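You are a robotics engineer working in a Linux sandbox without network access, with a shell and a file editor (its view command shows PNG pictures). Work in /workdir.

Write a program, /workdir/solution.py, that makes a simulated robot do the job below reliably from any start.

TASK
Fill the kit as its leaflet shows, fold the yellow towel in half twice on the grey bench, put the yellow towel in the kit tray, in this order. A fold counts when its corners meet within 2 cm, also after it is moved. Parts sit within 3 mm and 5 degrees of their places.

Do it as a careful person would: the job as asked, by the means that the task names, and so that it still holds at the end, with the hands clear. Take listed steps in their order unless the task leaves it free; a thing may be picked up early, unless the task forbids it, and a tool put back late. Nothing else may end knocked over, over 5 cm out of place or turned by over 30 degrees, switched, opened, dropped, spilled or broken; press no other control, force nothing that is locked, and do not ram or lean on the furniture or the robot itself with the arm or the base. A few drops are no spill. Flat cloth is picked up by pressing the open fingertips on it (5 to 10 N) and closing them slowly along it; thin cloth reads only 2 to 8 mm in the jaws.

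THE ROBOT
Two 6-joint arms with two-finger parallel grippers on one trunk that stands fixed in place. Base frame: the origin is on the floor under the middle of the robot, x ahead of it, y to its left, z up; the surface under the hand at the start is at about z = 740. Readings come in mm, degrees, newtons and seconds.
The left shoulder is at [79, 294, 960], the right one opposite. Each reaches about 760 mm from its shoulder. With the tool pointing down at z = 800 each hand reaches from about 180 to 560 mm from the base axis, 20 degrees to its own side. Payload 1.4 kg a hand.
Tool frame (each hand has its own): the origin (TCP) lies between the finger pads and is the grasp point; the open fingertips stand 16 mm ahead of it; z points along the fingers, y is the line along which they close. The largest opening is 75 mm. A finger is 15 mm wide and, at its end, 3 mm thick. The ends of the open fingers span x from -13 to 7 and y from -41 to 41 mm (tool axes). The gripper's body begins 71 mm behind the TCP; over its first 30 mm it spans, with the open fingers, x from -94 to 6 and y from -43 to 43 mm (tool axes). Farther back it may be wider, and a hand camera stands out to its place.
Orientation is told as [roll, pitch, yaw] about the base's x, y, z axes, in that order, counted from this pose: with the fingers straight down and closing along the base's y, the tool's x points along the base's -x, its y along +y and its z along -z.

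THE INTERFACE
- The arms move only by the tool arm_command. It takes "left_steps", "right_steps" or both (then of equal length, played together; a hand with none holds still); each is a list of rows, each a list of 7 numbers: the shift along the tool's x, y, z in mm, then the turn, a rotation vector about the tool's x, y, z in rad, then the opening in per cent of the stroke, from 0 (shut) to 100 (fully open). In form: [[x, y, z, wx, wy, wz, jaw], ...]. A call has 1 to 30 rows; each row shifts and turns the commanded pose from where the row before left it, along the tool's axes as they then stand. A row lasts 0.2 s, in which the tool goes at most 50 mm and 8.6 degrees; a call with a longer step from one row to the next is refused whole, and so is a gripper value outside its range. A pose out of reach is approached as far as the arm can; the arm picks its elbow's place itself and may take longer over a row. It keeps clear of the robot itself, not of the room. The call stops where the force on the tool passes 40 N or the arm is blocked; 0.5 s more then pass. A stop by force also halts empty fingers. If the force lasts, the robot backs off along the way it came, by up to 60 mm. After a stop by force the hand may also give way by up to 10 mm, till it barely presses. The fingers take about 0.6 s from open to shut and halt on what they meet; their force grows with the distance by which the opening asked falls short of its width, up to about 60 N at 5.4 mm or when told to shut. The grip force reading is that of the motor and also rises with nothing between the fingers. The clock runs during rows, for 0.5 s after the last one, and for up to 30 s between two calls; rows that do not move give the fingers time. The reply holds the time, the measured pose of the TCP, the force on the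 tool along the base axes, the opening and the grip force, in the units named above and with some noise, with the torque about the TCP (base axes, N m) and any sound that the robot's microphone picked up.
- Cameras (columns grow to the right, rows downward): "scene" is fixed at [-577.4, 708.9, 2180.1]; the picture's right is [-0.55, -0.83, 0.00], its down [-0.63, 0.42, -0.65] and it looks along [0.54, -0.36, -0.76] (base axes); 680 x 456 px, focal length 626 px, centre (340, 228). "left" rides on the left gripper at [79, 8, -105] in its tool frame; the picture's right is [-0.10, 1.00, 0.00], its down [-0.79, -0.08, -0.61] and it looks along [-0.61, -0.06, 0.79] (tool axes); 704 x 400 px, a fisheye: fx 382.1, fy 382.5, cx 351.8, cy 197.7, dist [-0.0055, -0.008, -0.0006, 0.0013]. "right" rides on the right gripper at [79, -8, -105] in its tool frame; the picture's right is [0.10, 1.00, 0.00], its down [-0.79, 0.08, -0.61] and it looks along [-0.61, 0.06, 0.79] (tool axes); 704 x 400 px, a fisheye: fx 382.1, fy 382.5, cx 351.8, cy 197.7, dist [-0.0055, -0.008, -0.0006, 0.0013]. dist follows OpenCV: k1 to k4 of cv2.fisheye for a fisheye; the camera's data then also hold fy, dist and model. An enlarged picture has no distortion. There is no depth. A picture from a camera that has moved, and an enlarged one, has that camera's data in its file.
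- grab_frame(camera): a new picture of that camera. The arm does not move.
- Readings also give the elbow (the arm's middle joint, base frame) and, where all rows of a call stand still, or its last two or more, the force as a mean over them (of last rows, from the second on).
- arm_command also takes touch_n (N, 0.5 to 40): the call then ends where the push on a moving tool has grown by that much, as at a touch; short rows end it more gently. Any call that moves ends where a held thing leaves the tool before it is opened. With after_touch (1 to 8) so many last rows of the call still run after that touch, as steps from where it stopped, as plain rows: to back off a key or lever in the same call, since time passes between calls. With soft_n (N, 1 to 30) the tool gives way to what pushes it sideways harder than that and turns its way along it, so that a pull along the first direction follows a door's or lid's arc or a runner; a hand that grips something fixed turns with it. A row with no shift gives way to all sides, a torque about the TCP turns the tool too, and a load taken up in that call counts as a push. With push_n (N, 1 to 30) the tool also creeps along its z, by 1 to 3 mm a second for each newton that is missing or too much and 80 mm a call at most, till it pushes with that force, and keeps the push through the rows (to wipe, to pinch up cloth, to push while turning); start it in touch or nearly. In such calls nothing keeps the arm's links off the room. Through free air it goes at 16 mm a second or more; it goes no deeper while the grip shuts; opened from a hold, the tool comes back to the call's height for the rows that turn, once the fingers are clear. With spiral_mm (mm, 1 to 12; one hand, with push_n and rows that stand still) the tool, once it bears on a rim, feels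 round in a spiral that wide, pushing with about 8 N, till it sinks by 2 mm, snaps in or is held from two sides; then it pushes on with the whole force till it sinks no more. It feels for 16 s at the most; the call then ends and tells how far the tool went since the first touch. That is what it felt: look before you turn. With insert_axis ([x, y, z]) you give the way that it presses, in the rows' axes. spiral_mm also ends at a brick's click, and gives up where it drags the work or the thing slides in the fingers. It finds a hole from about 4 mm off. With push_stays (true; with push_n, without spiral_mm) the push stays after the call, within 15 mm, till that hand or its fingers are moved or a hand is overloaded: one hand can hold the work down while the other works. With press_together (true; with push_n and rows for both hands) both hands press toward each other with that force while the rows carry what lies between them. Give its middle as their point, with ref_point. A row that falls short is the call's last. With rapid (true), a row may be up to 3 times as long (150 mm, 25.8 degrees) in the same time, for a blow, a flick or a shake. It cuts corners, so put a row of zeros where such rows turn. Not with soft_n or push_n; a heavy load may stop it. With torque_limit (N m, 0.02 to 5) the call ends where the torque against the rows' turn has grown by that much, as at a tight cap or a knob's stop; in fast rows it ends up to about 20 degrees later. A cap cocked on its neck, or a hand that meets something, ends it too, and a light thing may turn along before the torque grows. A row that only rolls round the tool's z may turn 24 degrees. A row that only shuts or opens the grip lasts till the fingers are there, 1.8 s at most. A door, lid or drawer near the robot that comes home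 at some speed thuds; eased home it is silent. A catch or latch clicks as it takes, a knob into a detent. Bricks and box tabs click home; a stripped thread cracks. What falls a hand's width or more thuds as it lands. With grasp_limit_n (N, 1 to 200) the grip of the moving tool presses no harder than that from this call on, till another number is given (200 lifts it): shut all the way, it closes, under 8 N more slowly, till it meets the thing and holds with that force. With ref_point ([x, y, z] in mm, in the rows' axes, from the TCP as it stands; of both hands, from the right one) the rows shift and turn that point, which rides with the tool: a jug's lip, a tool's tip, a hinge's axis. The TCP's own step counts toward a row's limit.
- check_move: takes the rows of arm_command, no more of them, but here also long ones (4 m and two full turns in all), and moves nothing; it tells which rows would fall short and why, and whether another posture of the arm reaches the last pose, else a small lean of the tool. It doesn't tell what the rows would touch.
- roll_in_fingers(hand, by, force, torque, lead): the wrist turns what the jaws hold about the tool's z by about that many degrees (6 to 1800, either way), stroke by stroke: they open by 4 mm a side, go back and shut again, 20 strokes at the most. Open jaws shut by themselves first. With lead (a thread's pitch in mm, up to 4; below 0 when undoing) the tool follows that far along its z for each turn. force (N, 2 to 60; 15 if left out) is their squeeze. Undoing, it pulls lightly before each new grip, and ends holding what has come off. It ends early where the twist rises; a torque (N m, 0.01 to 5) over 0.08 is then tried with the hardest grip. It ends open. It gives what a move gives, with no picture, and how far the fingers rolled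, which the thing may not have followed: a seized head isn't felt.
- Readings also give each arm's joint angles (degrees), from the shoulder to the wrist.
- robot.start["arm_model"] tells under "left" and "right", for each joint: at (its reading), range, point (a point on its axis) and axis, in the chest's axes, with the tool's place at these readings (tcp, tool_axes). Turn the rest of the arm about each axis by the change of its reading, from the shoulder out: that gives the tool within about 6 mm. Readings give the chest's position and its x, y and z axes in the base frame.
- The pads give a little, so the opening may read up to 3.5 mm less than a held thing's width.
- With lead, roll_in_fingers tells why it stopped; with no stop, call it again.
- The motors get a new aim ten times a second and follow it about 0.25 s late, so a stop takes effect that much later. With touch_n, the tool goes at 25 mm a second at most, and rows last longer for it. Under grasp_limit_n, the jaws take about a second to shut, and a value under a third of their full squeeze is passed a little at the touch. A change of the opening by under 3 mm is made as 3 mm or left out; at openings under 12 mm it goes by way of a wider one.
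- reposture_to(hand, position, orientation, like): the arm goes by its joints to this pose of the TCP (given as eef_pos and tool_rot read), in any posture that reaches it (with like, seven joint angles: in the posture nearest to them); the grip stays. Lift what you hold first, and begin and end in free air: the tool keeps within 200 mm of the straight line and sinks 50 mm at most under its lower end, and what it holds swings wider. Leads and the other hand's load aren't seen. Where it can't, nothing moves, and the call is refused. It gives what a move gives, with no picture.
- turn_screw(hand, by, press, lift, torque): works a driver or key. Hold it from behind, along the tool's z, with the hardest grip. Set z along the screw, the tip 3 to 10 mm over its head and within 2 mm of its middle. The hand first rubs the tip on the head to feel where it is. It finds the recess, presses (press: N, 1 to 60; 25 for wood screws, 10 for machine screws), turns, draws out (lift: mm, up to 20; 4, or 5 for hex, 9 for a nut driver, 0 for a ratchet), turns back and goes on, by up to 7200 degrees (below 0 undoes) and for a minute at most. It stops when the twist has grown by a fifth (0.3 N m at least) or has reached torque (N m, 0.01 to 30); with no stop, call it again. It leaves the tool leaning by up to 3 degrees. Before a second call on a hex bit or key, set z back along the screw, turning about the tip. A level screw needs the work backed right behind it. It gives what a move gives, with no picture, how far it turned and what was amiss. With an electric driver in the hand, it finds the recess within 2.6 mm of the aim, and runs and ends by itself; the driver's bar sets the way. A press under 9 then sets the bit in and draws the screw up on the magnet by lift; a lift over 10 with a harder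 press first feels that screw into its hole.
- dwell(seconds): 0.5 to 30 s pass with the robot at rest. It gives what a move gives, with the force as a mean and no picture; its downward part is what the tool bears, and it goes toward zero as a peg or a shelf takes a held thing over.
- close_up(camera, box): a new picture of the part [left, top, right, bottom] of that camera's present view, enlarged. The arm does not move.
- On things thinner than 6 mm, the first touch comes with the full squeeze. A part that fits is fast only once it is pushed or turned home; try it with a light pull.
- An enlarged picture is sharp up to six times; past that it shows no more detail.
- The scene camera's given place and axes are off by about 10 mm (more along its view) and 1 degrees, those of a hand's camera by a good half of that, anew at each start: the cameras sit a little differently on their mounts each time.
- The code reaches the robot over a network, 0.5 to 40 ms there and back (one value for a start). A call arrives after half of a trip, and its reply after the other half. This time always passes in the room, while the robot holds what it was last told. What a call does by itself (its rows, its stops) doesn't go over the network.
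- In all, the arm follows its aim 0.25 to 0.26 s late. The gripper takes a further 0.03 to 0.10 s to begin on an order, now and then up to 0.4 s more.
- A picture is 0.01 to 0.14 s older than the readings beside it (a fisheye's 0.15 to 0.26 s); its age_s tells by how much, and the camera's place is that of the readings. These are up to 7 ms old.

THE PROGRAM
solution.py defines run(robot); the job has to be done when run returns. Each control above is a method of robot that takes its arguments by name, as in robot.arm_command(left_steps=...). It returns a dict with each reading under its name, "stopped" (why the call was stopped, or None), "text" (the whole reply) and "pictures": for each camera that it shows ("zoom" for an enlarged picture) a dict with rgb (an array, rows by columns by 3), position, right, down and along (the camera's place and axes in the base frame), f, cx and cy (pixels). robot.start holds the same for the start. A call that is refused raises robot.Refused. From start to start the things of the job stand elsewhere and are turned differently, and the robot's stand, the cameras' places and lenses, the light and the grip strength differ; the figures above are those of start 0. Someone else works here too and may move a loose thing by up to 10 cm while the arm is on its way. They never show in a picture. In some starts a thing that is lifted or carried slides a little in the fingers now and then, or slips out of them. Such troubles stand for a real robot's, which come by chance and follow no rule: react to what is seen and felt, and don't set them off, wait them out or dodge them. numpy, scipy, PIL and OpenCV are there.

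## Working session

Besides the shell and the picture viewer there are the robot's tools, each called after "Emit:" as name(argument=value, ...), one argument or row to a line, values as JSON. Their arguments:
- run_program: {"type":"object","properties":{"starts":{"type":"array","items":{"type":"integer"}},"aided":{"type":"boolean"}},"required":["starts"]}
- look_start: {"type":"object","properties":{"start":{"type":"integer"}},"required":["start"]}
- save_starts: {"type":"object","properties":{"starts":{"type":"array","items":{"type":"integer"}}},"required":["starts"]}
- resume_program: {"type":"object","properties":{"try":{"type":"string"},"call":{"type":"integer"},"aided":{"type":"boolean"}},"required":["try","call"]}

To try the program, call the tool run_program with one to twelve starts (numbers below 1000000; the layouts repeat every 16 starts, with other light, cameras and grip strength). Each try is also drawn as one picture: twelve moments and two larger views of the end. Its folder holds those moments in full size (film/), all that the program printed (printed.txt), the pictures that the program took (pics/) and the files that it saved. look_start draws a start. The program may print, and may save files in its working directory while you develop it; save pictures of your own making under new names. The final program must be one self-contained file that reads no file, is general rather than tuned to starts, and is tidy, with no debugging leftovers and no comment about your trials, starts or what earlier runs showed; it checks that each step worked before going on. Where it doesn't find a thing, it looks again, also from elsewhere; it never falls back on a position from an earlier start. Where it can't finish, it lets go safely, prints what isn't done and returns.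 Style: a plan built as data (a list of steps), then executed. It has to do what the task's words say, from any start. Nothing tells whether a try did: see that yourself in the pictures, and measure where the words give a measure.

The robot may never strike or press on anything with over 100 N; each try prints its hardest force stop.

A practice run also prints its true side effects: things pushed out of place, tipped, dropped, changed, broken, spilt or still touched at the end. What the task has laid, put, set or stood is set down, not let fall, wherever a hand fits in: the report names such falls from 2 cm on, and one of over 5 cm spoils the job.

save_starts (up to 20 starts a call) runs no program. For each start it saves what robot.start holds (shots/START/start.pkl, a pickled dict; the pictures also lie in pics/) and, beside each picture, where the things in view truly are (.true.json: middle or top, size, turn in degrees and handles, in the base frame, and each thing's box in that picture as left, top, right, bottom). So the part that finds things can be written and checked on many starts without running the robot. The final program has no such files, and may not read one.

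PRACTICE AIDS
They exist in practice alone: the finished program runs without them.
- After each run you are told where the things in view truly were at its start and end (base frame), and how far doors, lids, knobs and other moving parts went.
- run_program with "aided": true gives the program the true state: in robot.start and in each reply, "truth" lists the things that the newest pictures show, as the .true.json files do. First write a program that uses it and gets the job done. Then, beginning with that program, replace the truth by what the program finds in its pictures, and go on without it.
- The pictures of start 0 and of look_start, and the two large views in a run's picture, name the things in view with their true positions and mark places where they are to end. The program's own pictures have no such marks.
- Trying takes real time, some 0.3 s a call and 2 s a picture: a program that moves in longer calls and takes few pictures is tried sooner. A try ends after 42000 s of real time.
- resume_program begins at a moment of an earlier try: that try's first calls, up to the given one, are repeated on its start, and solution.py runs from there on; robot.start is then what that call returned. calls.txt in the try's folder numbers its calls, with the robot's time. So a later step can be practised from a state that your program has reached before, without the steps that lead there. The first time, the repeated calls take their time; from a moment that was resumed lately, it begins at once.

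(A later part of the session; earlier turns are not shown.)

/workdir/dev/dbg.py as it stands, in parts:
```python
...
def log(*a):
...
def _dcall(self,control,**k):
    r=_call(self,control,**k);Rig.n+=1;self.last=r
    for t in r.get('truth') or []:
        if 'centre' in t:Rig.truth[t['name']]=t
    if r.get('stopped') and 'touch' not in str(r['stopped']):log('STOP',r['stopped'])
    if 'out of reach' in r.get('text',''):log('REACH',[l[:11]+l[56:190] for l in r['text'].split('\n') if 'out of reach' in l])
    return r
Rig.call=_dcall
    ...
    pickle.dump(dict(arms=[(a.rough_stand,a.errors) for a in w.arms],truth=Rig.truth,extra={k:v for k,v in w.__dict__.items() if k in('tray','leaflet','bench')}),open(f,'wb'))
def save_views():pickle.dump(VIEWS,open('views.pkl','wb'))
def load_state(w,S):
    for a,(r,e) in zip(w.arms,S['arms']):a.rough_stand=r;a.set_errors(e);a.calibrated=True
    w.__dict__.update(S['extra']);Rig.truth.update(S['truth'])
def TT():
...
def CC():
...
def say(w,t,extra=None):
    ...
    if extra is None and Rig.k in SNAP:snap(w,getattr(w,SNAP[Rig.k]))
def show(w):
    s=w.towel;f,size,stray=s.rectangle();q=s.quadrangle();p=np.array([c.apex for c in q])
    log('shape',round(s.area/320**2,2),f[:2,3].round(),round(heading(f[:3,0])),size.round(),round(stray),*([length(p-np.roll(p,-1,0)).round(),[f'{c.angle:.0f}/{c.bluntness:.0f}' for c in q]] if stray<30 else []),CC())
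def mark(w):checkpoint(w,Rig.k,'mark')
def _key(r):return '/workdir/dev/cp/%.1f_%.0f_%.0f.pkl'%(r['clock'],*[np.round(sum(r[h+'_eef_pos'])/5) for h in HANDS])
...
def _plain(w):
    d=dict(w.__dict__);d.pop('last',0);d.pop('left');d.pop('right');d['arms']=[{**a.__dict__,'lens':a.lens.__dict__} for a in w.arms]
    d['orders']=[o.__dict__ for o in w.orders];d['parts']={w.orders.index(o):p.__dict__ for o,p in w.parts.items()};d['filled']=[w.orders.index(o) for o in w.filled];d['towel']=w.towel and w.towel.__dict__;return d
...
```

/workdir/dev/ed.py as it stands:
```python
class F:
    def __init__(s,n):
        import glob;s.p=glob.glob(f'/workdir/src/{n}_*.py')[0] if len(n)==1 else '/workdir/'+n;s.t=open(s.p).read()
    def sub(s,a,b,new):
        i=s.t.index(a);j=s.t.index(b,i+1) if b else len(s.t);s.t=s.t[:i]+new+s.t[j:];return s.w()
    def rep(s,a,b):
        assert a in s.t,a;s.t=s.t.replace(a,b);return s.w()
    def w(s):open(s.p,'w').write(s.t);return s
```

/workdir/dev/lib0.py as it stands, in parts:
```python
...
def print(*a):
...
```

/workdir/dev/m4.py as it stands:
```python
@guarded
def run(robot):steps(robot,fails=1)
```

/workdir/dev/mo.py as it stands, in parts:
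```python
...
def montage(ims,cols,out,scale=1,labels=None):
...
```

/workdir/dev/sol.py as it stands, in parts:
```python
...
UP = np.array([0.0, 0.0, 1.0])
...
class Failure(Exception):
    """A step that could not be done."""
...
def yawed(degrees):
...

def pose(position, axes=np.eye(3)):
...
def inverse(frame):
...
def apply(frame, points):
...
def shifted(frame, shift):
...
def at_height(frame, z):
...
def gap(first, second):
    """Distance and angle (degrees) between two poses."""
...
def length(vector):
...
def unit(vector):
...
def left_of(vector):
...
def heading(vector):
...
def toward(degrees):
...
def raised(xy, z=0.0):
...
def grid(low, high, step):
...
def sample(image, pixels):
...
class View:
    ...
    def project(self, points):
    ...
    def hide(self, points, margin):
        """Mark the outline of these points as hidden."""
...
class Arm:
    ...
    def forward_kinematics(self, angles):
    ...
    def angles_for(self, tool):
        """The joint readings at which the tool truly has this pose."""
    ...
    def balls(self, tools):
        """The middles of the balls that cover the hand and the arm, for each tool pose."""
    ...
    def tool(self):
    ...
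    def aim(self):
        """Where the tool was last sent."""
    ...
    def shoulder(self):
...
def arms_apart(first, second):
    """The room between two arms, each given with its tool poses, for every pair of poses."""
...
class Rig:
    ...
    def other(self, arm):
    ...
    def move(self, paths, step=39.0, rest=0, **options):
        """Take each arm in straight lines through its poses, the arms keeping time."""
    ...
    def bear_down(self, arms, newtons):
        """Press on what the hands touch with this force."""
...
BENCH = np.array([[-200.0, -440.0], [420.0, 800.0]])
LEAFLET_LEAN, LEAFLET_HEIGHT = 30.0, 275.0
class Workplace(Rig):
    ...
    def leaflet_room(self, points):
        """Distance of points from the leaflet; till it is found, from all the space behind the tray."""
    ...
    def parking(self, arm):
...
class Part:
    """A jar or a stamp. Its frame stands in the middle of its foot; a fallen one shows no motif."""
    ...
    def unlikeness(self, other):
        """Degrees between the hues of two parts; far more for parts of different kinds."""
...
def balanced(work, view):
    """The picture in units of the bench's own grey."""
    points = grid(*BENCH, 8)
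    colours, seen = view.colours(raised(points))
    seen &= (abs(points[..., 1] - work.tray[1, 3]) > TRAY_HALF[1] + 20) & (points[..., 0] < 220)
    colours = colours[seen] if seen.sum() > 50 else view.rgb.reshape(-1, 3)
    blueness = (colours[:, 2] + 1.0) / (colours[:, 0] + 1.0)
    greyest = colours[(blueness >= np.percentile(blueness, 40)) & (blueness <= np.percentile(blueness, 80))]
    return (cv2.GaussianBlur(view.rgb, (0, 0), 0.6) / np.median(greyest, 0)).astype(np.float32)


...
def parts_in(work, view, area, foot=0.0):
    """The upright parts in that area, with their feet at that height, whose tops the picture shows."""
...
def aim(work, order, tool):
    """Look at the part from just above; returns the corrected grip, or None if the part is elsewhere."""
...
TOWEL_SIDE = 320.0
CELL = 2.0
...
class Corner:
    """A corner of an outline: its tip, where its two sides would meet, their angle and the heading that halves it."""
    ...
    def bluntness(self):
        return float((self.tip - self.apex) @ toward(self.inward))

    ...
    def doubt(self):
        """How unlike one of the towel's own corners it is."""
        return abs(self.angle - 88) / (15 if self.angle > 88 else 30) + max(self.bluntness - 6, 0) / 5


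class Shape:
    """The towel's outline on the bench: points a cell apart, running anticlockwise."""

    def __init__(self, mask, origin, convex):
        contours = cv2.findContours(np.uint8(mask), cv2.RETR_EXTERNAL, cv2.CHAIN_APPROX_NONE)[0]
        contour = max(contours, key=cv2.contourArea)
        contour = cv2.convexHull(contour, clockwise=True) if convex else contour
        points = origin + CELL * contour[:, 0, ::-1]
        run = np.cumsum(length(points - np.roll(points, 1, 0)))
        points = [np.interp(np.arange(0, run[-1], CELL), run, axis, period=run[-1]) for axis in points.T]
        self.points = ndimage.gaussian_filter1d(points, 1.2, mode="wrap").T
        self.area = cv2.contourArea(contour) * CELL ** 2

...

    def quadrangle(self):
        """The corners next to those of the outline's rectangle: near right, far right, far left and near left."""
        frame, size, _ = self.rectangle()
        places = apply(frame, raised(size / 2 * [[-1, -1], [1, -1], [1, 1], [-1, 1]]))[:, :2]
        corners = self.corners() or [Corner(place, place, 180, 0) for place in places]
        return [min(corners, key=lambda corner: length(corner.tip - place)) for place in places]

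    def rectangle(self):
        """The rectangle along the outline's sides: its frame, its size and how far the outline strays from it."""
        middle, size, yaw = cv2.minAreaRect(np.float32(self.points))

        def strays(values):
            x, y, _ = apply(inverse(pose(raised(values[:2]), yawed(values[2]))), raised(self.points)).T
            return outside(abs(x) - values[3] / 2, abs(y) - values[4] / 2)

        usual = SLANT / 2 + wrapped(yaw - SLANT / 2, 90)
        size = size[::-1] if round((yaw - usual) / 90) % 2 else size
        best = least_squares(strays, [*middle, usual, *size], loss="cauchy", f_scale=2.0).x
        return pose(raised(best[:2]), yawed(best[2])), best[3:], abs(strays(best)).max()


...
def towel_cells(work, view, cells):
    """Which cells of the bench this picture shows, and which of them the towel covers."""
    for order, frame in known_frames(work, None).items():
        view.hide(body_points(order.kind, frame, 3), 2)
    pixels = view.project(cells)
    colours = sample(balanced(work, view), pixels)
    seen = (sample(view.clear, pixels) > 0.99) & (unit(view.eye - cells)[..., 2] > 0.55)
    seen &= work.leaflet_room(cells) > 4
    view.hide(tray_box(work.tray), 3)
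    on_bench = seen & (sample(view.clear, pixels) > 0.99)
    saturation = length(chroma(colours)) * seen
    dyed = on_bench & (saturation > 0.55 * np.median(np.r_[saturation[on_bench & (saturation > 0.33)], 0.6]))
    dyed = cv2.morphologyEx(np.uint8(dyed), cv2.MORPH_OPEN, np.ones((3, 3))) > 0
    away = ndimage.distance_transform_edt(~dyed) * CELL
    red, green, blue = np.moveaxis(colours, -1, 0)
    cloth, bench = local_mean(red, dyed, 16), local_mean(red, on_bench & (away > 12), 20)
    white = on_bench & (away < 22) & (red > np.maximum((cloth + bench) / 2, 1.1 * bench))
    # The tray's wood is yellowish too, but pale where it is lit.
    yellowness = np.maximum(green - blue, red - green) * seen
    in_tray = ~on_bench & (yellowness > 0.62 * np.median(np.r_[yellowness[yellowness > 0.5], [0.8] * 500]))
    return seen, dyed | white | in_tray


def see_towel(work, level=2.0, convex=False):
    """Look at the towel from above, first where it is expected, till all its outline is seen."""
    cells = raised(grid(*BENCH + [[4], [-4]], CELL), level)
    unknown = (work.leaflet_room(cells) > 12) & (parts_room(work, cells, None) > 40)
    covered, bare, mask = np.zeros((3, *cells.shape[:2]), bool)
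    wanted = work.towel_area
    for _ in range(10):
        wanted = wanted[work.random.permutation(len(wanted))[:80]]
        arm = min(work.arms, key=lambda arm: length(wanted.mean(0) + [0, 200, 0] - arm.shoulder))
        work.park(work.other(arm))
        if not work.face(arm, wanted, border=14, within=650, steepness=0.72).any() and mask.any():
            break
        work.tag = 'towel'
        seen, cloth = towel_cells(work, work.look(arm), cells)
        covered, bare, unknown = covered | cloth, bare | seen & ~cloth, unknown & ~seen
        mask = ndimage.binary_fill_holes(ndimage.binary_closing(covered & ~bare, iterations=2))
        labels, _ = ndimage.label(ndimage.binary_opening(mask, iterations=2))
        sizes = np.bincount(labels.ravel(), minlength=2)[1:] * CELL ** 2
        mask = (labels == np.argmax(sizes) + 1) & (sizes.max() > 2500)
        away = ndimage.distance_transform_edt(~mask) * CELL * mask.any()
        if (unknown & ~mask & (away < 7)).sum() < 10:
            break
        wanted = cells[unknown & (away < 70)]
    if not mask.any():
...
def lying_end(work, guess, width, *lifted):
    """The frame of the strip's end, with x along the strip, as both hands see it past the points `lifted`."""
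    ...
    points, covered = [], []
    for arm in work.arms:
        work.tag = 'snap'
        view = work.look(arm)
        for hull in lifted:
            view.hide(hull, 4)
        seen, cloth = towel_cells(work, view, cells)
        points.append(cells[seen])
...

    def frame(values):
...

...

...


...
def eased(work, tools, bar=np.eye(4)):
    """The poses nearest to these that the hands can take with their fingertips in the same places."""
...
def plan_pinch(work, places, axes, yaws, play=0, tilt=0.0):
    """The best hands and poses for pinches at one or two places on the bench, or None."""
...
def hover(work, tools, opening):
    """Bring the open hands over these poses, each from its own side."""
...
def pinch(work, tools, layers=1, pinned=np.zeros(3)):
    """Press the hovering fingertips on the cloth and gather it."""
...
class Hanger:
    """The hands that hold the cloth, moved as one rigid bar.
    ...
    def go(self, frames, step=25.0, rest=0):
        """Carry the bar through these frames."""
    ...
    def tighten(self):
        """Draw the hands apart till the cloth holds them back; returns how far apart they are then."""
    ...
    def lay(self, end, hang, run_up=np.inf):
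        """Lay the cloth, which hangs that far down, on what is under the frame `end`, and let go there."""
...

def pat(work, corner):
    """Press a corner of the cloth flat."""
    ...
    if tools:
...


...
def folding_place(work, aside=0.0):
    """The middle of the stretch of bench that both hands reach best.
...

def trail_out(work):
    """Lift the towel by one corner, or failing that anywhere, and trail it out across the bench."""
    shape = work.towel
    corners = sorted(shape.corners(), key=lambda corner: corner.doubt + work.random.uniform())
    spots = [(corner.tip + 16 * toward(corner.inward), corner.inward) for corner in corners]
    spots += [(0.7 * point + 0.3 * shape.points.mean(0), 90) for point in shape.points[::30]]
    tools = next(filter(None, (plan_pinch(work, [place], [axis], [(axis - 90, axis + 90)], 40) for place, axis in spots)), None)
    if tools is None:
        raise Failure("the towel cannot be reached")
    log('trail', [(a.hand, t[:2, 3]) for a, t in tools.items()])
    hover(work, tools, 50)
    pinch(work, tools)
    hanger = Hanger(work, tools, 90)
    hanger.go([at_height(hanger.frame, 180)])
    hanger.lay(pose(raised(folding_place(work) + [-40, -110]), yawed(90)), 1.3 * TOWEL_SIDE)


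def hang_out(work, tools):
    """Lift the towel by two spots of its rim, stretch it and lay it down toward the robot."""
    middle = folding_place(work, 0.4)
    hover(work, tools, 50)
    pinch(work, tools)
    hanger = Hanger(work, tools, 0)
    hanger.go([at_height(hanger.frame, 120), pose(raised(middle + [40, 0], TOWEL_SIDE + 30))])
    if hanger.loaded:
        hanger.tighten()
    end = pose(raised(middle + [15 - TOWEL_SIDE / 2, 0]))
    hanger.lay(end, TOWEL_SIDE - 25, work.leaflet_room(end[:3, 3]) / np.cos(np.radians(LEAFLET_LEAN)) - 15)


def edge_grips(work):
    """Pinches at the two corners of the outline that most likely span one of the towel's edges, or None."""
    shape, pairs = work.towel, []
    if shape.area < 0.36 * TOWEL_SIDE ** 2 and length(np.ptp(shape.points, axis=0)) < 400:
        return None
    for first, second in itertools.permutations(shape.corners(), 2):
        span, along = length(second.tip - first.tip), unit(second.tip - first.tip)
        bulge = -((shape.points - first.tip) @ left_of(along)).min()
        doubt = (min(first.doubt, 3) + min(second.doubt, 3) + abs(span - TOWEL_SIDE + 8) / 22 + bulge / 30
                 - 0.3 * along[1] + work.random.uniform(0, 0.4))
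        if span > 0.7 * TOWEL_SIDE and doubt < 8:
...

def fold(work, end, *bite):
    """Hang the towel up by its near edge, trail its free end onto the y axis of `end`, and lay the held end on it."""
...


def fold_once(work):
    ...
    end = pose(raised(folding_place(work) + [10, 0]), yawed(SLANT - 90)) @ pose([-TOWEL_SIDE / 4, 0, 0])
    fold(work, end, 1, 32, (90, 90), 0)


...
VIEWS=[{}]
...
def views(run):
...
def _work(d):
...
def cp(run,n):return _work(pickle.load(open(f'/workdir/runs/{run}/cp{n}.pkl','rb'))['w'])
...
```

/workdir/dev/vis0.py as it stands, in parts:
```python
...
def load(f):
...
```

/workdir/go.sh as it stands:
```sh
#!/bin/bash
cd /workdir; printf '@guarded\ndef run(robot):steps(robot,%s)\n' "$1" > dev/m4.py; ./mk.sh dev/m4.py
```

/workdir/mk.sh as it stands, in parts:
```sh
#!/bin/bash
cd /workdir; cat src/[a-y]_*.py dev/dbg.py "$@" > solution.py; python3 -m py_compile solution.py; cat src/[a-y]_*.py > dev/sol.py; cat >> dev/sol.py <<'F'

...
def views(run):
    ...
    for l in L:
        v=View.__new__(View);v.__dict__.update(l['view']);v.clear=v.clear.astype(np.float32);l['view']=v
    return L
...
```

View /workdir/dev/v1.png

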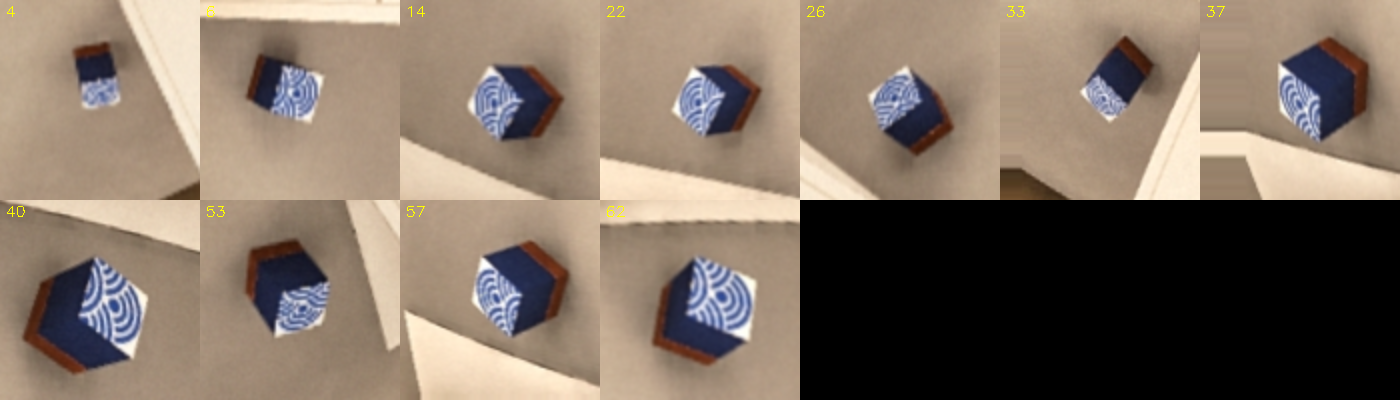

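```bash
cd /workdir/dev && ls -la cal | head -20; cat > t14.py <<'E'
from sol import *
from mo import montage
V=views('091_start14');w=cp('091_start14',63)
T=V[-1]['T0']
P={k:apply(T,t['centre']) for k,t in V[-1]['truth'].items() if 'jar' in k or 'stamp' in k}
print([heading(o.tint).round() for o in w.orders],[(p.fallen,heading(p.tint).round()) for p in w.parts.values()],w.tray[:3,3],[a.errors.round(1) for a in w.arms])
ims=[];lab=[]
for v in V:
    vw=v['view'];p=P['purple iris stamp']+20*UP;px=vw.project(p)
    if (px>20).all() and (px<vw.size-20).all() and (p-vw.eye)@vw.frame[:3,2]>0:
        im=cv2.getRectSubPix(vw.rgb,(100,100),tuple(map(float,px)))[:,:,::-1];ims.append(cv2.resize(im,(200,200)));lab.append(str(v['n']))
        S=[q for q in parts_in(w,vw,p[:2]+[[-60],[60]]) if length(q.place-p[:2])<20]
        print(v['n'],round(length(p-vw.eye)),[(q.kind,(q.place-p[:2]),heading(q.tint).round(),length(q.tint).round(2)) for q in S])
montage(ims[:14],7,'v1.png',1,lab)
E
python3 t14.py; cat ../src/e_leaflet.py | sed -n 35,81p
```

```text
total 24
drwxr-xr-x 2 agent agent 4096 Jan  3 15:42 .
drwxr-xr-x 4 agent agent 4096 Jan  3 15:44 ..
-rw-r--r-- 1 agent agent 2803 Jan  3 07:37 0f8dae5d.pkl
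-rw-r--r-- 1 agent agent 2803 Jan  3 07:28 20602d30.pkl
-rw-r--r-- 1 agent agent 2803 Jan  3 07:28 c0210ec4.pkl
-rw-r--r-- 1 agent agent 2803 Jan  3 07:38 d8ad621b.pkl
[np.float64(2.0), np.float64(-126.0), np.float64(102.0), np.float64(3.0), np.float64(-123.0), np.float64(80.0), np.float64(-59.0)] [(False, np.float64(-95.0)), (False, np.float64(110.0)), (False, np.float64(6.0)), (False, np.float64(113.0)), (False, np.float64(2.0)), (False, np.float64(-133.0))] [0. 0. 0.] [array([-33.2,  -2. ,  -0.4,   0.5,  -0.7,   4.3,   0.2,  -0.1,   0.3,  -0.6,  -2.2,   1.7,  -4.6,   7. ,  -0.3,  -0.8,  -0.6,  -0.1,  -0.1,  -0.1,  -0.3]), array([-17.3,  11.4,  -8.4,  -0.3,  -0.3,  -2. ,  -0.4,  -0.2,   5.5,   1.2,   2.3,  -2.5,  -6.6,   6. ,  -0.1,   0.1,   0. ,   0.1,   0.2,  -0.3,  -0.3])]
4 432 [('stamp', array([-3.1,  3.4]), np.float64(-95.0), np.float64(0.36))]
14 337 [('stamp', array([1.8, 1.6]), np.float64(-93.0), np.float64(0.39))]
17 353 []
20 312 [('stamp', array([0.9, 1. ]), np.float64(-94.0), np.float64(0.39))]
22 365 [('stamp', array([0.6, 0.1]), np.float64(-95.0), np.float64(0.38))]
24 398 [('stamp', array([-0.4,  0.9]), np.float64(-98.0), np.float64(0.37))]
26 329 [('stamp', array([2.1, 1.6]), np.float64(-92.0), np.float64(0.4))]
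35 403 [('stamp', array([15.2, -3.4]), np.float64(-93.0), np.float64(0.35))]
37 257 [('stamp', array([1.7, 1.1]), np.float64(-93.0), np.float64(0.41))]
40 297 [('stamp', array([5.4, 0.2]), np.float64(-93.0), np.float64(0.41))]
42 376 [('stamp', array([7.4, 0.3]), np.float64(-98.0), np.float64(0.34))]
44 290 [('stamp', array([0.1, 1.8]), np.float64(-95.0), np.float64(0.41))]
47 341 []
49 294 [('stamp', array([ 0.3, -0.7]), np.float64(-92.0), np.float64(0.42))]
51 278 [('stamp', array([-1.2,  3.1]), np.float64(-93.0), np.float64(0.41))]
55 330 [('stamp', array([-1.9,  1.3]), np.float64(-97.0), np.float64(0.38))]
57 298 []
60 380 []
62 354 [('stamp', array([9. , 0.7]), np.float64(-95.0), np.float64(0.38))]
        if half_width > 195:
            work.leaflet = foot, half_width
            return
    raise Failure("the leaflet was not found")


def drawn_foam(view, board, quarter):
    """The corners of the dark foam in the plan that this quarter of the leaflet shows."""
    colours, seen = view.colours(apply(board, raised(grid(*quarter, 0.25))))
    dark = seen & (colours[..., 1] < 0.4 * np.percentile(colours[..., 1], 90))
    dark = cv2.morphologyEx(np.uint8(dark), cv2.MORPH_OPEN, np.ones((6, 6)))
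    outlines = cv2.findContours(dark, cv2.RETR_EXTERNAL, cv2.CHAIN_APPROX_SIMPLE)[0]
    if not outlines:
        return None
    corners = quarter[0] + 0.25 * cv2.boxPoints(cv2.minAreaRect(max(outlines, key=cv2.contourArea)))[:, ::-1]
    return apply(board, raised(corners[np.argsort(heading(corners - corners.mean(0)))]))


def drawn_parts(view, corners):
    """The parts that the plan shows in the pockets, with their frames in the tray."""
    foam = FOAM_MIDDLE[:2] + np.array([[-1, -1], [1, -1], [1, 1], [-1, 1]]) * FOAM_HALF
    to_leaflet = np.linalg.lstsq(raised(foam, 1), corners, rcond=None)[0]
    image = np.float32(1.6 * view.rgb / np.percentile(view.rgb, 90, (0, 1)))
    return [describe(kind, pose(raised(middle, TRAY_FLOOR)),
                     lambda points: sample(image, view.project(raised(points, 1) @ to_leaflet)))
            for kind, middle in POCKETS]


def read_leaflet(work):
    """Read from the leaflet's plan which part goes into which pocket, and which way round."""
    arm, (foot, half_width) = work.right, work.leaflet
    board = foot @ twist([0, 0, 0, 0, LEAFLET_LEAN - 90, 0])
    quarter = np.array([[6, 30 - half_width], [130, -25]])
    marks = apply(board, raised(grid(*quarter, 30))).reshape(-1, 3)
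    for within in (330, 400, 480):
        work.face(arm, marks, within=within, normal=board[:3, 2], steepness=0.6)
        corners = drawn_foam(work.look(arm, marks), board, quarter)
        if corners is None:
            continue
        view = work.look(arm, corners + 0.3 * (corners - corners.mean(0)))
        orders = drawn_parts(view, corners)
        log([(o.kind, round(heading(o.tint)), round(length(o.tint), 2)) for o in orders])
        distinct = all(first.unlikeness(second) > 20 for first, second in itertools.combinations(orders, 2))
        if distinct and all(length(order.tint) > 0.15 for order in orders):
            work.orders = orders
            return
    raise Failure("the leaflet could not be read")
```

View /workdir/dev/v1.png

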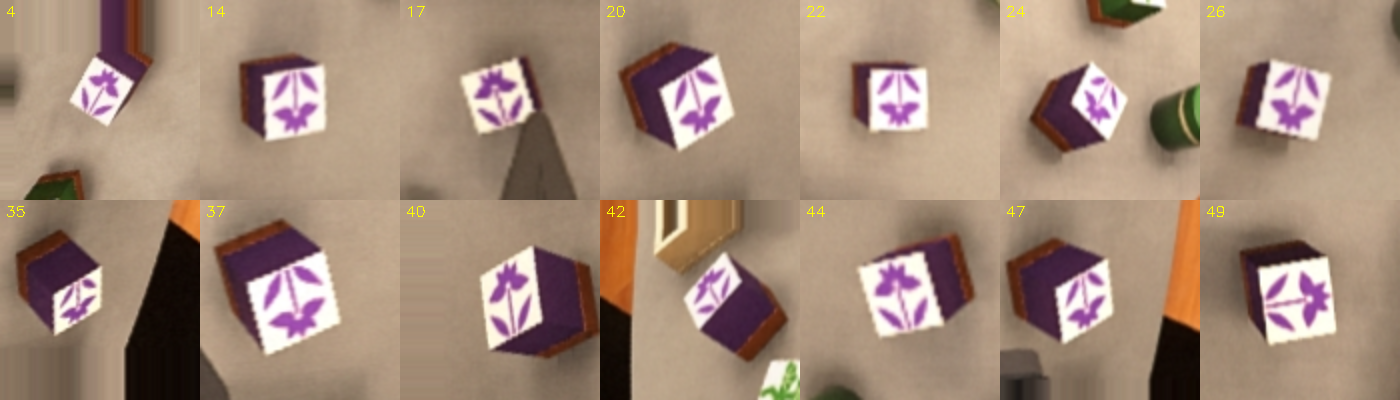

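```bash
cd /workdir/dev && python3 - <<'E'
from ed import F
d=F('d')
d.sub('    def turned_like','def chroma','''    def motif_fits(self, model):
        """How well this part's motif matches the model's, turned by none, one, two or three quarters."""
        mine, theirs = (cv2.GaussianBlur(part.motif, (0, 0), 1.2) for part in (self, model))
        return np.array([cv2.matchTemplate(np.rot90(mine, -k).copy(), theirs[5:-5, 5:-5], cv2.TM_CCOEFF_NORMED).max()
                         for k in range(4)]) * (self.kind == "stamp")

    def turned_like(self, model):
        """This part with its frame turned so that its motif lies in it as the model's does."""
        quarters = int(np.argmax(self.motif_fits(model)))
        return Part(self.kind, self.tint, self.frame @ pose([0, 0, 0], yawed(90 * quarters)),
                    np.rot90(self.motif, -quarters))


''')
d.rep('''    order = min(work.orders, key=part.unlikeness)
    return order if part.unlikeness(order) < 45 else None''','''    order = min(work.orders, key=lambda order: part.unlikeness(order) - 100 * part.motif_fits(order).max())
    return order if part.unlikeness(order) < 55 else None''')
E
cd ..; grep -n "\.dbg\|order_for\|unlikeness" src/*.py | cut -c1-170; ./go.sh 'fails=1'; cd dev; cat > t14.py <<'E'
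from sol import *
V=views('091_start14');w=cp('091_start14',63)
T=V[-1]['T0']
P={k:apply(T,t['centre']) for k,t in V[-1]['truth'].items() if 'jar' in k or 'stamp' in k}
for v in V:
    vw=v['view'];p=P['purple iris stamp']+20*UP;px=vw.project(p)
    if (px>20).all() and (px<vw.size-20).all() and (p-vw.eye)@vw.frame[:3,2]>0:
        S=[q for q in parts_in(w,vw,p[:2]+[[-60],[60]]) if length(q.place-p[:2])<20]
        a=np.degrees(w.right.angles_for(v['tool']))
        for q in S:print(v['n'],(q.place-p[:2]).round(),a.round(),round(a[1:4].sum()),[round(100*q.motif_fits(o).max()) for o in w.orders[3:]])
E
python3 t14.py
```

```text
src/b_tray.py:122:    view.dbg = (fitting, round(share, 2))
src/d_parts.py:31:    def unlikeness(self, other):
src/d_parts.py:113:            part.dbg = (best[row, column], fitting, round(float(rough), 3))
src/d_parts.py:175:    view.dbg = (slides[np.argmax(scores)], round(float(scores.max()), 2), round(share, 2))
src/d_parts.py:180:def order_for(work, part):
src/d_parts.py:182:    order = min(work.orders, key=lambda order: part.unlikeness(order) - 100 * part.motif_fits(order).max())
src/d_parts.py:183:    return order if part.unlikeness(order) < 55 else None
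src/d_parts.py:191:        order = order_for(work, part)
src/e_leaflet.py:77:        distinct = all(first.unlikeness(second) > 20 for first, second in itertools.combinations(orders, 2))
src/f_kit.py:134:    log('take', order.kind, round(heading(order.tint)), expected.place, noticed, view.dbg)
src/f_kit.py:170:        d = view.dbg
src/f_kit.py:173:        log('  hold', *d, 'tray', view.dbg)
src/f_kit.py:211:        log('  seated', view.dbg, round(distance, 1), round(angle, 1), part.dbg)
src/f_kit.py:212:        if order_for(work, part) is order and distance < 2.5 and (order.kind == "jar" or angle < 4):
4 [-3.  3.] [-29. -66.  37.  92.   5. -58.] 63 [33, 12, 32, 95]
14 [2. 2.] [-24. -62.  76.  68. -46.  68.] 81 [30, 13, 31, 97]
20 [1. 1.] [-15. -43.  57.  86. -42.  57.] 100 [30, 15, 31, 97]
22 [1. 0.] [-27. -66.  59.  93. -21.  68.] 87 [32, 14, 31, 95]
24 [-0.  1.] [-63. -44.  51.  90. -44.  74.] 98 [37, 13, 34, 93]
26 [2. 2.] [-41. -69.  87.  66. -50.  73.] 85 [30, 14, 31, 97]
35 [15. -3.] [  2. -30.  28.  86. -30.  82.] 84 [32, 14, 33, 95]
37 [2. 1.] [-16. -58.  85.  69. -31.  62.] 96 [30, 16, 28, 97]
40 [5. 0.] [ 16. -35.  48.  79.  36. -77.] 92 [28, 14, 31, 97]
42 [7. 0.] [ 42. -24.  33.  94.  40. -74.] 103 [31, 13, 31, 95]
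44 [0. 2.] [ -0. -60.  73.  85.  18. -93.] 99 [29, 12, 30, 97]
49 [ 0. -1.] [  3. -70.  80.  91. -24. -11.] 101 [31, 16, 28, 98]
51 [-1.  3.] [-15. -56.  66.  87.  11. -55.] 97 [32, 13, 31, 97]
55 [-2.  1.] [-37. -47.  57.  90.  16. -49.] 99 [34, 13, 30, 97]
62 [9. 1.] [ 16. -35.  38.  87.  38. -88.] 90 [32, 14, 33, 96]
```

```bash
cd /workdir/dev && cat > t15.py <<'E'
from sol import *
from mo import montage
V=[v for v in views('071_start7') if v['tag']=='towel'];w=cp('091_start13',287)
import glob
S=[pickle.load(open(f,'rb')) for f in glob.glob('cp/1096*')][0];from sol import _work
w7=_work(S['w'])
cells=raised(grid(*BENCH+[[4],[-4]],CELL),2);ims=[];lab=[]
for v in V:
    if 392<v['n']<399:
        vw=v['view'];seen,cl=towel_cells(w7,vw,cells);ims.append(vw.rgb[:,:,::-1]);lab.append(str(v['n']))
        m=np.uint8(seen*100+cl*155)[::-1,::-1];ims.append(cv2.resize(np.dstack([m]*3),(704,400)));lab.append('')
montage(ims,4,'v1.png',.45,lab)
places=np.array([[50.3,89.7],[-121.8,288.2]]);ax=heading(places[1]-places[0])+90
tools=plan_pinch(w,places,[ax,ax],[ax-90,ax+90],30)
for a,t in tools.items():
    print(a.hand,np.degrees(a.angles_for(t)).round(),heading(-t[:3,0]).round(),a.shoulder.round());a.read_tool=a.forward_kinematics(a.angles_for(t))
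h=Hanger(w,tools,0);print(heading(h.frame[:3,0]))
for fr in (at_height(h.frame,120),pose(raised(folding_place(w,.4)+[40,0],350))):
    T=eased(w,{a:fr@x for a,x in h.hands.items()},fr)
    print([(a.hand,t[:3,3].round(),np.degrees(a.angles_for(t)).round(),round(gap(t,fr@h.hands[a])[1])) for a,t in T.items()],arms_apart(*[(a,t[None]) for a,t in T.items()]))
E
python3 t15.py; sed -n '298,304p' ../runs/091_start13/calls.txt | cut -c1-250
```

```text
right [-45. -18.  28.  76.  -6. 108.] 151.0 [-376. -245.  217.]
left [ 20. -61. 112.  38.  -0. -32.] -49.0 [-380.  358.  219.]
40.925138490942516
[('right', array([ 47.,  89., 136.]), array([-45., -36.,  38.,  76.,  -7., 108.]), 8), ('left', array([-122.,  288.,  136.]), array([ 20., -78., 101.,  65.,  -0., -32.]), 0)] [[14.6]]
[('right', array([ 29., -10., 362.]), array([-46., -64.,  45.,  79., -33.,  72.]), 40), ('left', array([ 32., 251., 364.]), array([ 24., -75.,  53.,  81.,  12., -71.]), 32)] [[28.2]]
298 628.4 s arm_command
299 631.5 s arm_command
300 632.7 s arm_command
301 633.4 s arm_command
302 634.3 s arm_command
303 635.9 s arm_command
304 637.0 s arm_command
```

View /workdir/dev/v1.png

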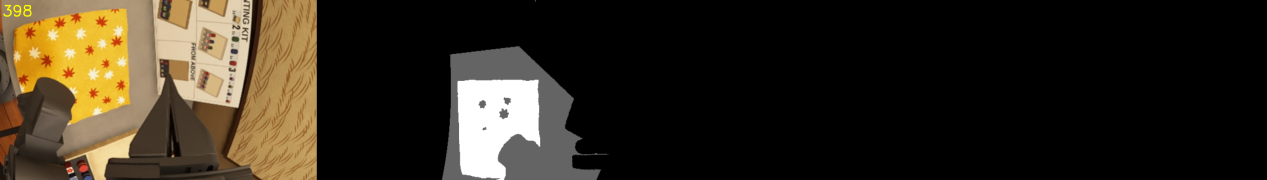

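```bash
cd /workdir/dev && python3 - <<'E'
from ed import F
g=F('g')
g.rep('''        return abs(self.angle - 88) / (15 if self.angle > 88 else 30) + max(self.bluntness - 6, 0) / 5
''','''        return abs(self.angle - 88) / (15 if self.angle > 88 else 30) + max(self.bluntness - 6, 0) / 5

    def hem(self, side):
        """The place and the axis for a pinch across the side that leaves the corner (1) or leads to it (-1).

        A pinch across the corner itself would leave a dog-ear.
        """
        along = self.inward - side * self.angle / 2
        return self.tip + 27 * toward(along) + 14 * toward(along + 90 * side), along + 90 * side
''')
g.sub('    def quadrangle','    def rectangle','''    def quadrangle(self):
        """The corners of the outline's rectangle: near right, far right, far left and near left."""
        frame, size, _ = self.rectangle()
        apexes = apply(frame, raised(size / 2 * [[-1, -1], [1, -1], [1, 1], [-1, 1]]))[:, :2]
        return [Corner(self.points[np.argmin(length(self.points - apex))], apex, 90, heading(frame[:3, 0]) + 45 + 90 * k)
                for k, apex in enumerate(apexes)]

''')
g.rep('''        return float((self.tip - self.apex) @ toward(self.inward))''','''        return float((self.tip - self.apex) @ toward(self.inward))''')
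g.rep('''    pixels = view.project(cells)
    colours = sample(balanced''','''    for arm in work.arms:
        for middle in arm.balls(arm.tool[None])[0, -7:]:
            if apply(inverse(view.frame), middle)[2] > 70:
                view.hide(middle + 55 * np.r_[view.frame[:3, :2].T, -view.frame[:3, :2].T], 6)
    pixels = view.project(cells)
    colours = sample(balanced''')
g.rep('''    covered, bare, mask = np.zeros((3, *cells.shape[:2]), bool)
''','''    mask, votes = np.zeros(cells.shape[:2], bool), np.zeros(cells.shape[:2])
''')
g.rep('''        covered, bare, unknown = covered | cloth, bare | seen & ~cloth, unknown & ~seen
        mask = ndimage.binary_fill_holes(ndimage.binary_closing(covered & ~bare, iterations=2))''','''        votes, unknown = votes + 2 * cloth - seen, unknown & ~seen
        mask = ndimage.binary_fill_holes(ndimage.binary_closing(votes > 0, iterations=2))''')
d=F('d')
d.rep('''    colours = colours[seen] if seen.sum() > 50 else view.rgb.reshape(-1, 3)
''','''    seen &= colours[..., 2] > 0.4 * colours[..., 0]
    colours = colours[seen] if seen.sum() > 50 else view.rgb.reshape(-1, 3)
''')
h=F('h')
h.sub('def pat(',None,'''def pat(work, corner, sweep=False):
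    """Press a corner of the cloth flat; with `sweep`, first brush it outward in case it has turned over."""
    way = toward(corner.inward)
    tools = plan_pinch(work, [corner.apex + 18 * way], [corner.inward], [corner.inward + np.array([-90, 90])], 80)
    if tools:
        stations = [(48, 40), (48, 7), (26, 9), (8, 14), (-2, 8), (-4, 3)] if sweep else [(0, 25), (0, 4)]
        hover(work, tools, 0)
        work.move({arm: [shifted(tool, raised(x * way, z)) for x, z in stations] for arm, tool in tools.items()}, 7, 1)
        work.bear_down(tools, 4)
        say(work, 'pat')
        work.move({arm: [shifted(tool, 60 * UP)] for arm, tool in tools.items()}, step=12)
''')
i=F('i')
i.sub('def trail_out','def fold(','''def trail_out(work):
    """Lift the towel by the corner that stands out most, or failing that anywhere, and trail it out across the bench."""
    shape = work.towel
    middle = shape.points.mean(0)
    corners = sorted(shape.corners(), key=lambda corner: corner.doubt - length(corner.tip - middle) / 20 + work.random.uniform())
    spots = [corner.hem(side) for corner in corners for side in (1, -1)]
    spots += [(0.7 * point + 0.3 * middle, 90) for point in shape.points[::30]]
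    tools = next(filter(None, (plan_pinch(work, [place], [axis], [(axis - 90, axis + 90)], 10) for place, axis in spots)), None)
    if tools is None:
        raise Failure("the towel cannot be reached")
    log('trail', [(a.hand, t[:2, 3]) for a, t in tools.items()])
    hover(work, tools, 50)
    pinch(work, tools)
    hanger = Hanger(work, tools, 90)
    hanger.go([at_height(hanger.frame, 180)])
    hanger.lay(pose(raised(folding_place(work) + [-20, -110]), yawed(90)), 1.3 * TOWEL_SIDE)


def hang_out(work, tools):
    """Lift the towel by two spots of its rim, stretch it and lay it down toward the robot."""
    middle = folding_place(work, 0.4)
    hover(work, tools, 50)
    pinch(work, tools)
    hanger = Hanger(work, tools, 0)
    hanger.go([at_height(hanger.frame, 120), pose(raised(middle + [40, 0], TOWEL_SIDE + 30))])
    if hanger.loaded:
        hanger.tighten()
    end = pose(raised(middle + [15 + 35 * (work.towel.share < 0.5) - TOWEL_SIDE / 2, 0]))
    hanger.lay(end, TOWEL_SIDE - 25, work.leaflet_room(end[:3, 3]) / np.cos(np.radians(LEAFLET_LEAN)) - 15)


def edge_grips(work):
    """Pinches at the two corners of the outline that most likely span one of the towel's edges, or None."""
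    shape, pairs = work.towel, []
    if shape.share < 0.36 and length(np.ptp(shape.points, axis=0)) < 400:
        return None
    for first, second in itertools.permutations(shape.corners(), 2):
        span, along = length(second.tip - first.tip), unit(second.tip - first.tip)
        bulge = -((shape.points - first.tip) @ left_of(along)).min()
        doubt = (min(first.doubt, 3) + min(second.doubt, 3) + abs(span - TOWEL_SIDE + 8) / 22 + bulge / 30
                 - (2 if shape.share > 0.93 else 0.3) * along[1] + work.random.uniform(0, 0.4))
        if span > 0.7 * TOWEL_SIDE and doubt < 8:
            pairs.append((doubt, *zip(first.hem(1), second.hem(-1))))
    for doubt, places, axes in sorted(pairs, key=lambda pair: pair[0]):
        tools = plan_pinch(work, places, axes, np.add.outer(axes, [-90, 90]), 20)
        log('pair', doubt, np.ravel(places), np.round(axes), tools is not None)
        if tools:
            return tools
    return None


def lies_flat(work):
    """Whether the towel lies open, after any turned-up corners have been smoothed out."""
    for smoothed in (False, True):
        _, size, stray = work.towel.rectangle()
        turned_up = [corner for corner in work.towel.quadrangle() if corner.bluntness > (19 if smoothed else 13)]
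        if size.min() < 0.93 * TOWEL_SIDE or stray > (16 if smoothed else 30):
            return False
        if smoothed or not turned_up and stray < 16:
            return not turned_up
        for corner in turned_up:
            pat(work, corner, sweep=True)
        see_towel(work)


def spread_towel(work):
    """Lift the towel and lay it out again till it lies flat; where that brings no gain, start afresh from a corner."""
    wanted = 0
    for _ in range(8):
        see_towel(work)
        if lies_flat(work):
            work.towel_size = work.towel.rectangle()[1][::-1]
            return
        tools = edge_grips(work) if work.towel.share > wanted else None
        wanted = max(min(work.towel.share + 0.1, 0.75), wanted + 0.09) if tools else 0
        if tools:
            hang_out(work, tools)
        else:
            trail_out(work)
        mark(work)
    raise Failure("the towel does not lie flat yet")


''')
i.rep("fold(work, end, 1, 32,","fold(work, end, 1, 46,")
g=F('g')
g.rep("self.area = cv2.contourArea(contour) * CELL ** 2","self.share = cv2.contourArea(contour) * (CELL / TOWEL_SIDE) ** 2")
g.rep('''points a cell apart, running anticlockwise."""''','''points a cell apart, running anticlockwise, and its share of the open towel's area."""''')
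b=F('dev/dbg.py')
b.sub("def show(w)","def mark",'''def show(w):
    s=w.towel;f,size,stray=s.rectangle()
    log('shape',round(s.share,2),f[:2,3].round(),round(heading(f[:3,0])),size.round(),round(stray),[round(c.bluntness) for c in s.quadrangle()] if stray<30 else '',CC())
''')
b.rep("""r['text'].split('\\n') if 'out of reach' in l])""","""r['text'].split('\\n') if 'out of reach' in l],*([[np.degrees(a.angles_for(a.aim)).round() for a in self.arms],arms_apart(*[(a,a.aim[None]) for a in self.arms])] if 'other arm' in r['text'] else []))""")
b.rep("def save_views():pickle.dump(VIEWS,open('views.pkl','wb'))","""def save_views():
    for v in VIEWS:
        d=v['view'];d['rgb']=cv2.imencode('.jpg',d['rgb'],[cv2.IMWRITE_JPEG_QUALITY,97,cv2.IMWRITE_JPEG_SAMPLING_FACTOR,cv2.IMWRITE_JPEG_SAMPLING_FACTOR_444])[1];d['clear']=cv2.imencode('.png',np.uint8(d['clear']))[1]
    pickle.dump(VIEWS,open('views.pkl','wb'))""")
b.rep("'lens':a.lens.__dict__}","'lens':{**a.lens.__dict__,'rgb':None,'clear':np.uint8(a.lens.clear)}}")
m=F('mk.sh')
m.rep("v.clear=v.clear.astype(np.float32);l['view']=v","""
        if v.rgb.ndim<3:v.rgb=cv2.imdecode(v.rgb,-1);v.clear=cv2.imdecode(v.clear,-1)
        v.clear=v.clear.astype(np.float32);l['view']=v""")
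E
cd ..; ./go.sh 'fails=3'; cd dev; cat > t16.py <<'E'
from sol import *
import glob
from sol import _work
V=[v for v in views('071_start7') if v['tag']=='towel']
w7=_work([pickle.load(open(f,'rb')) for f in glob.glob('cp/1096*')][0]['w'])
cells=raised(grid(*BENCH+[[4],[-4]],CELL),2)
for v in V[:6]:
    a=getattr(w7,v['hand']);a.read_tool=a.forward_kinematics(a.angles_for(v['tool']));o=w7.other(a);o.read_tool=o.forward_kinematics(o.angles_for(w7.parking(o)))
    c0=v['view'].clear.mean();seen,cl=towel_cells(w7,v['view'],cells);print(v['n'],c0,v['view'].clear.mean(),seen.sum(),cl.sum())
im=V[0]['view'].rgb;print(len(cv2.imencode('.jpg',im,[cv2.IMWRITE_JPEG_QUALITY,97,cv2.IMWRITE_JPEG_SAMPLING_FACTOR,cv2.IMWRITE_JPEG_SAMPLING_FACTOR_444])[1]))
s=w7.towel;print([(c.apex,round(c.bluntness),c.hem(1),c.hem(-1)) for c in s.quadrangle()][:2])
E
python3 t16.py; grep -n "\.area" ../src/*.py; grep -n "lens\.\(rgb\|clear\)" ../src/*.py
```

```text
274 0.77915126 0.75948155 64519 20835
276 0.78069246 0.7657209 57412 9482
298 0.7817258 0.7805114 53874 8652
300 0.78046876 0.7564276 50704 8851
321 0.78091973 0.7657706 63810 7665
323 0.7812038 0.6927592 47500 2046
111335
[(array([-171.4,  -86.1]), 4, (array([-141.9,  -68. ]), np.float64(94.13232346453528)), (array([-155.8,  -55.9]), np.float64(4.1323234645352755))), (array([158.6, -62.3]), 9, (array([134.6, -31.2]), np.float64(184.13232346453526)), (array([122.6, -45.1]), np.float64(94.13232346453526)))]
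../src/c_cell.py:111:        lens.frame, lens.clear = arm.mount, np.ones_like(lens.clear)
../src/c_cell.py:117:        return inside & (lens.clear[rows, columns] > 0)
```

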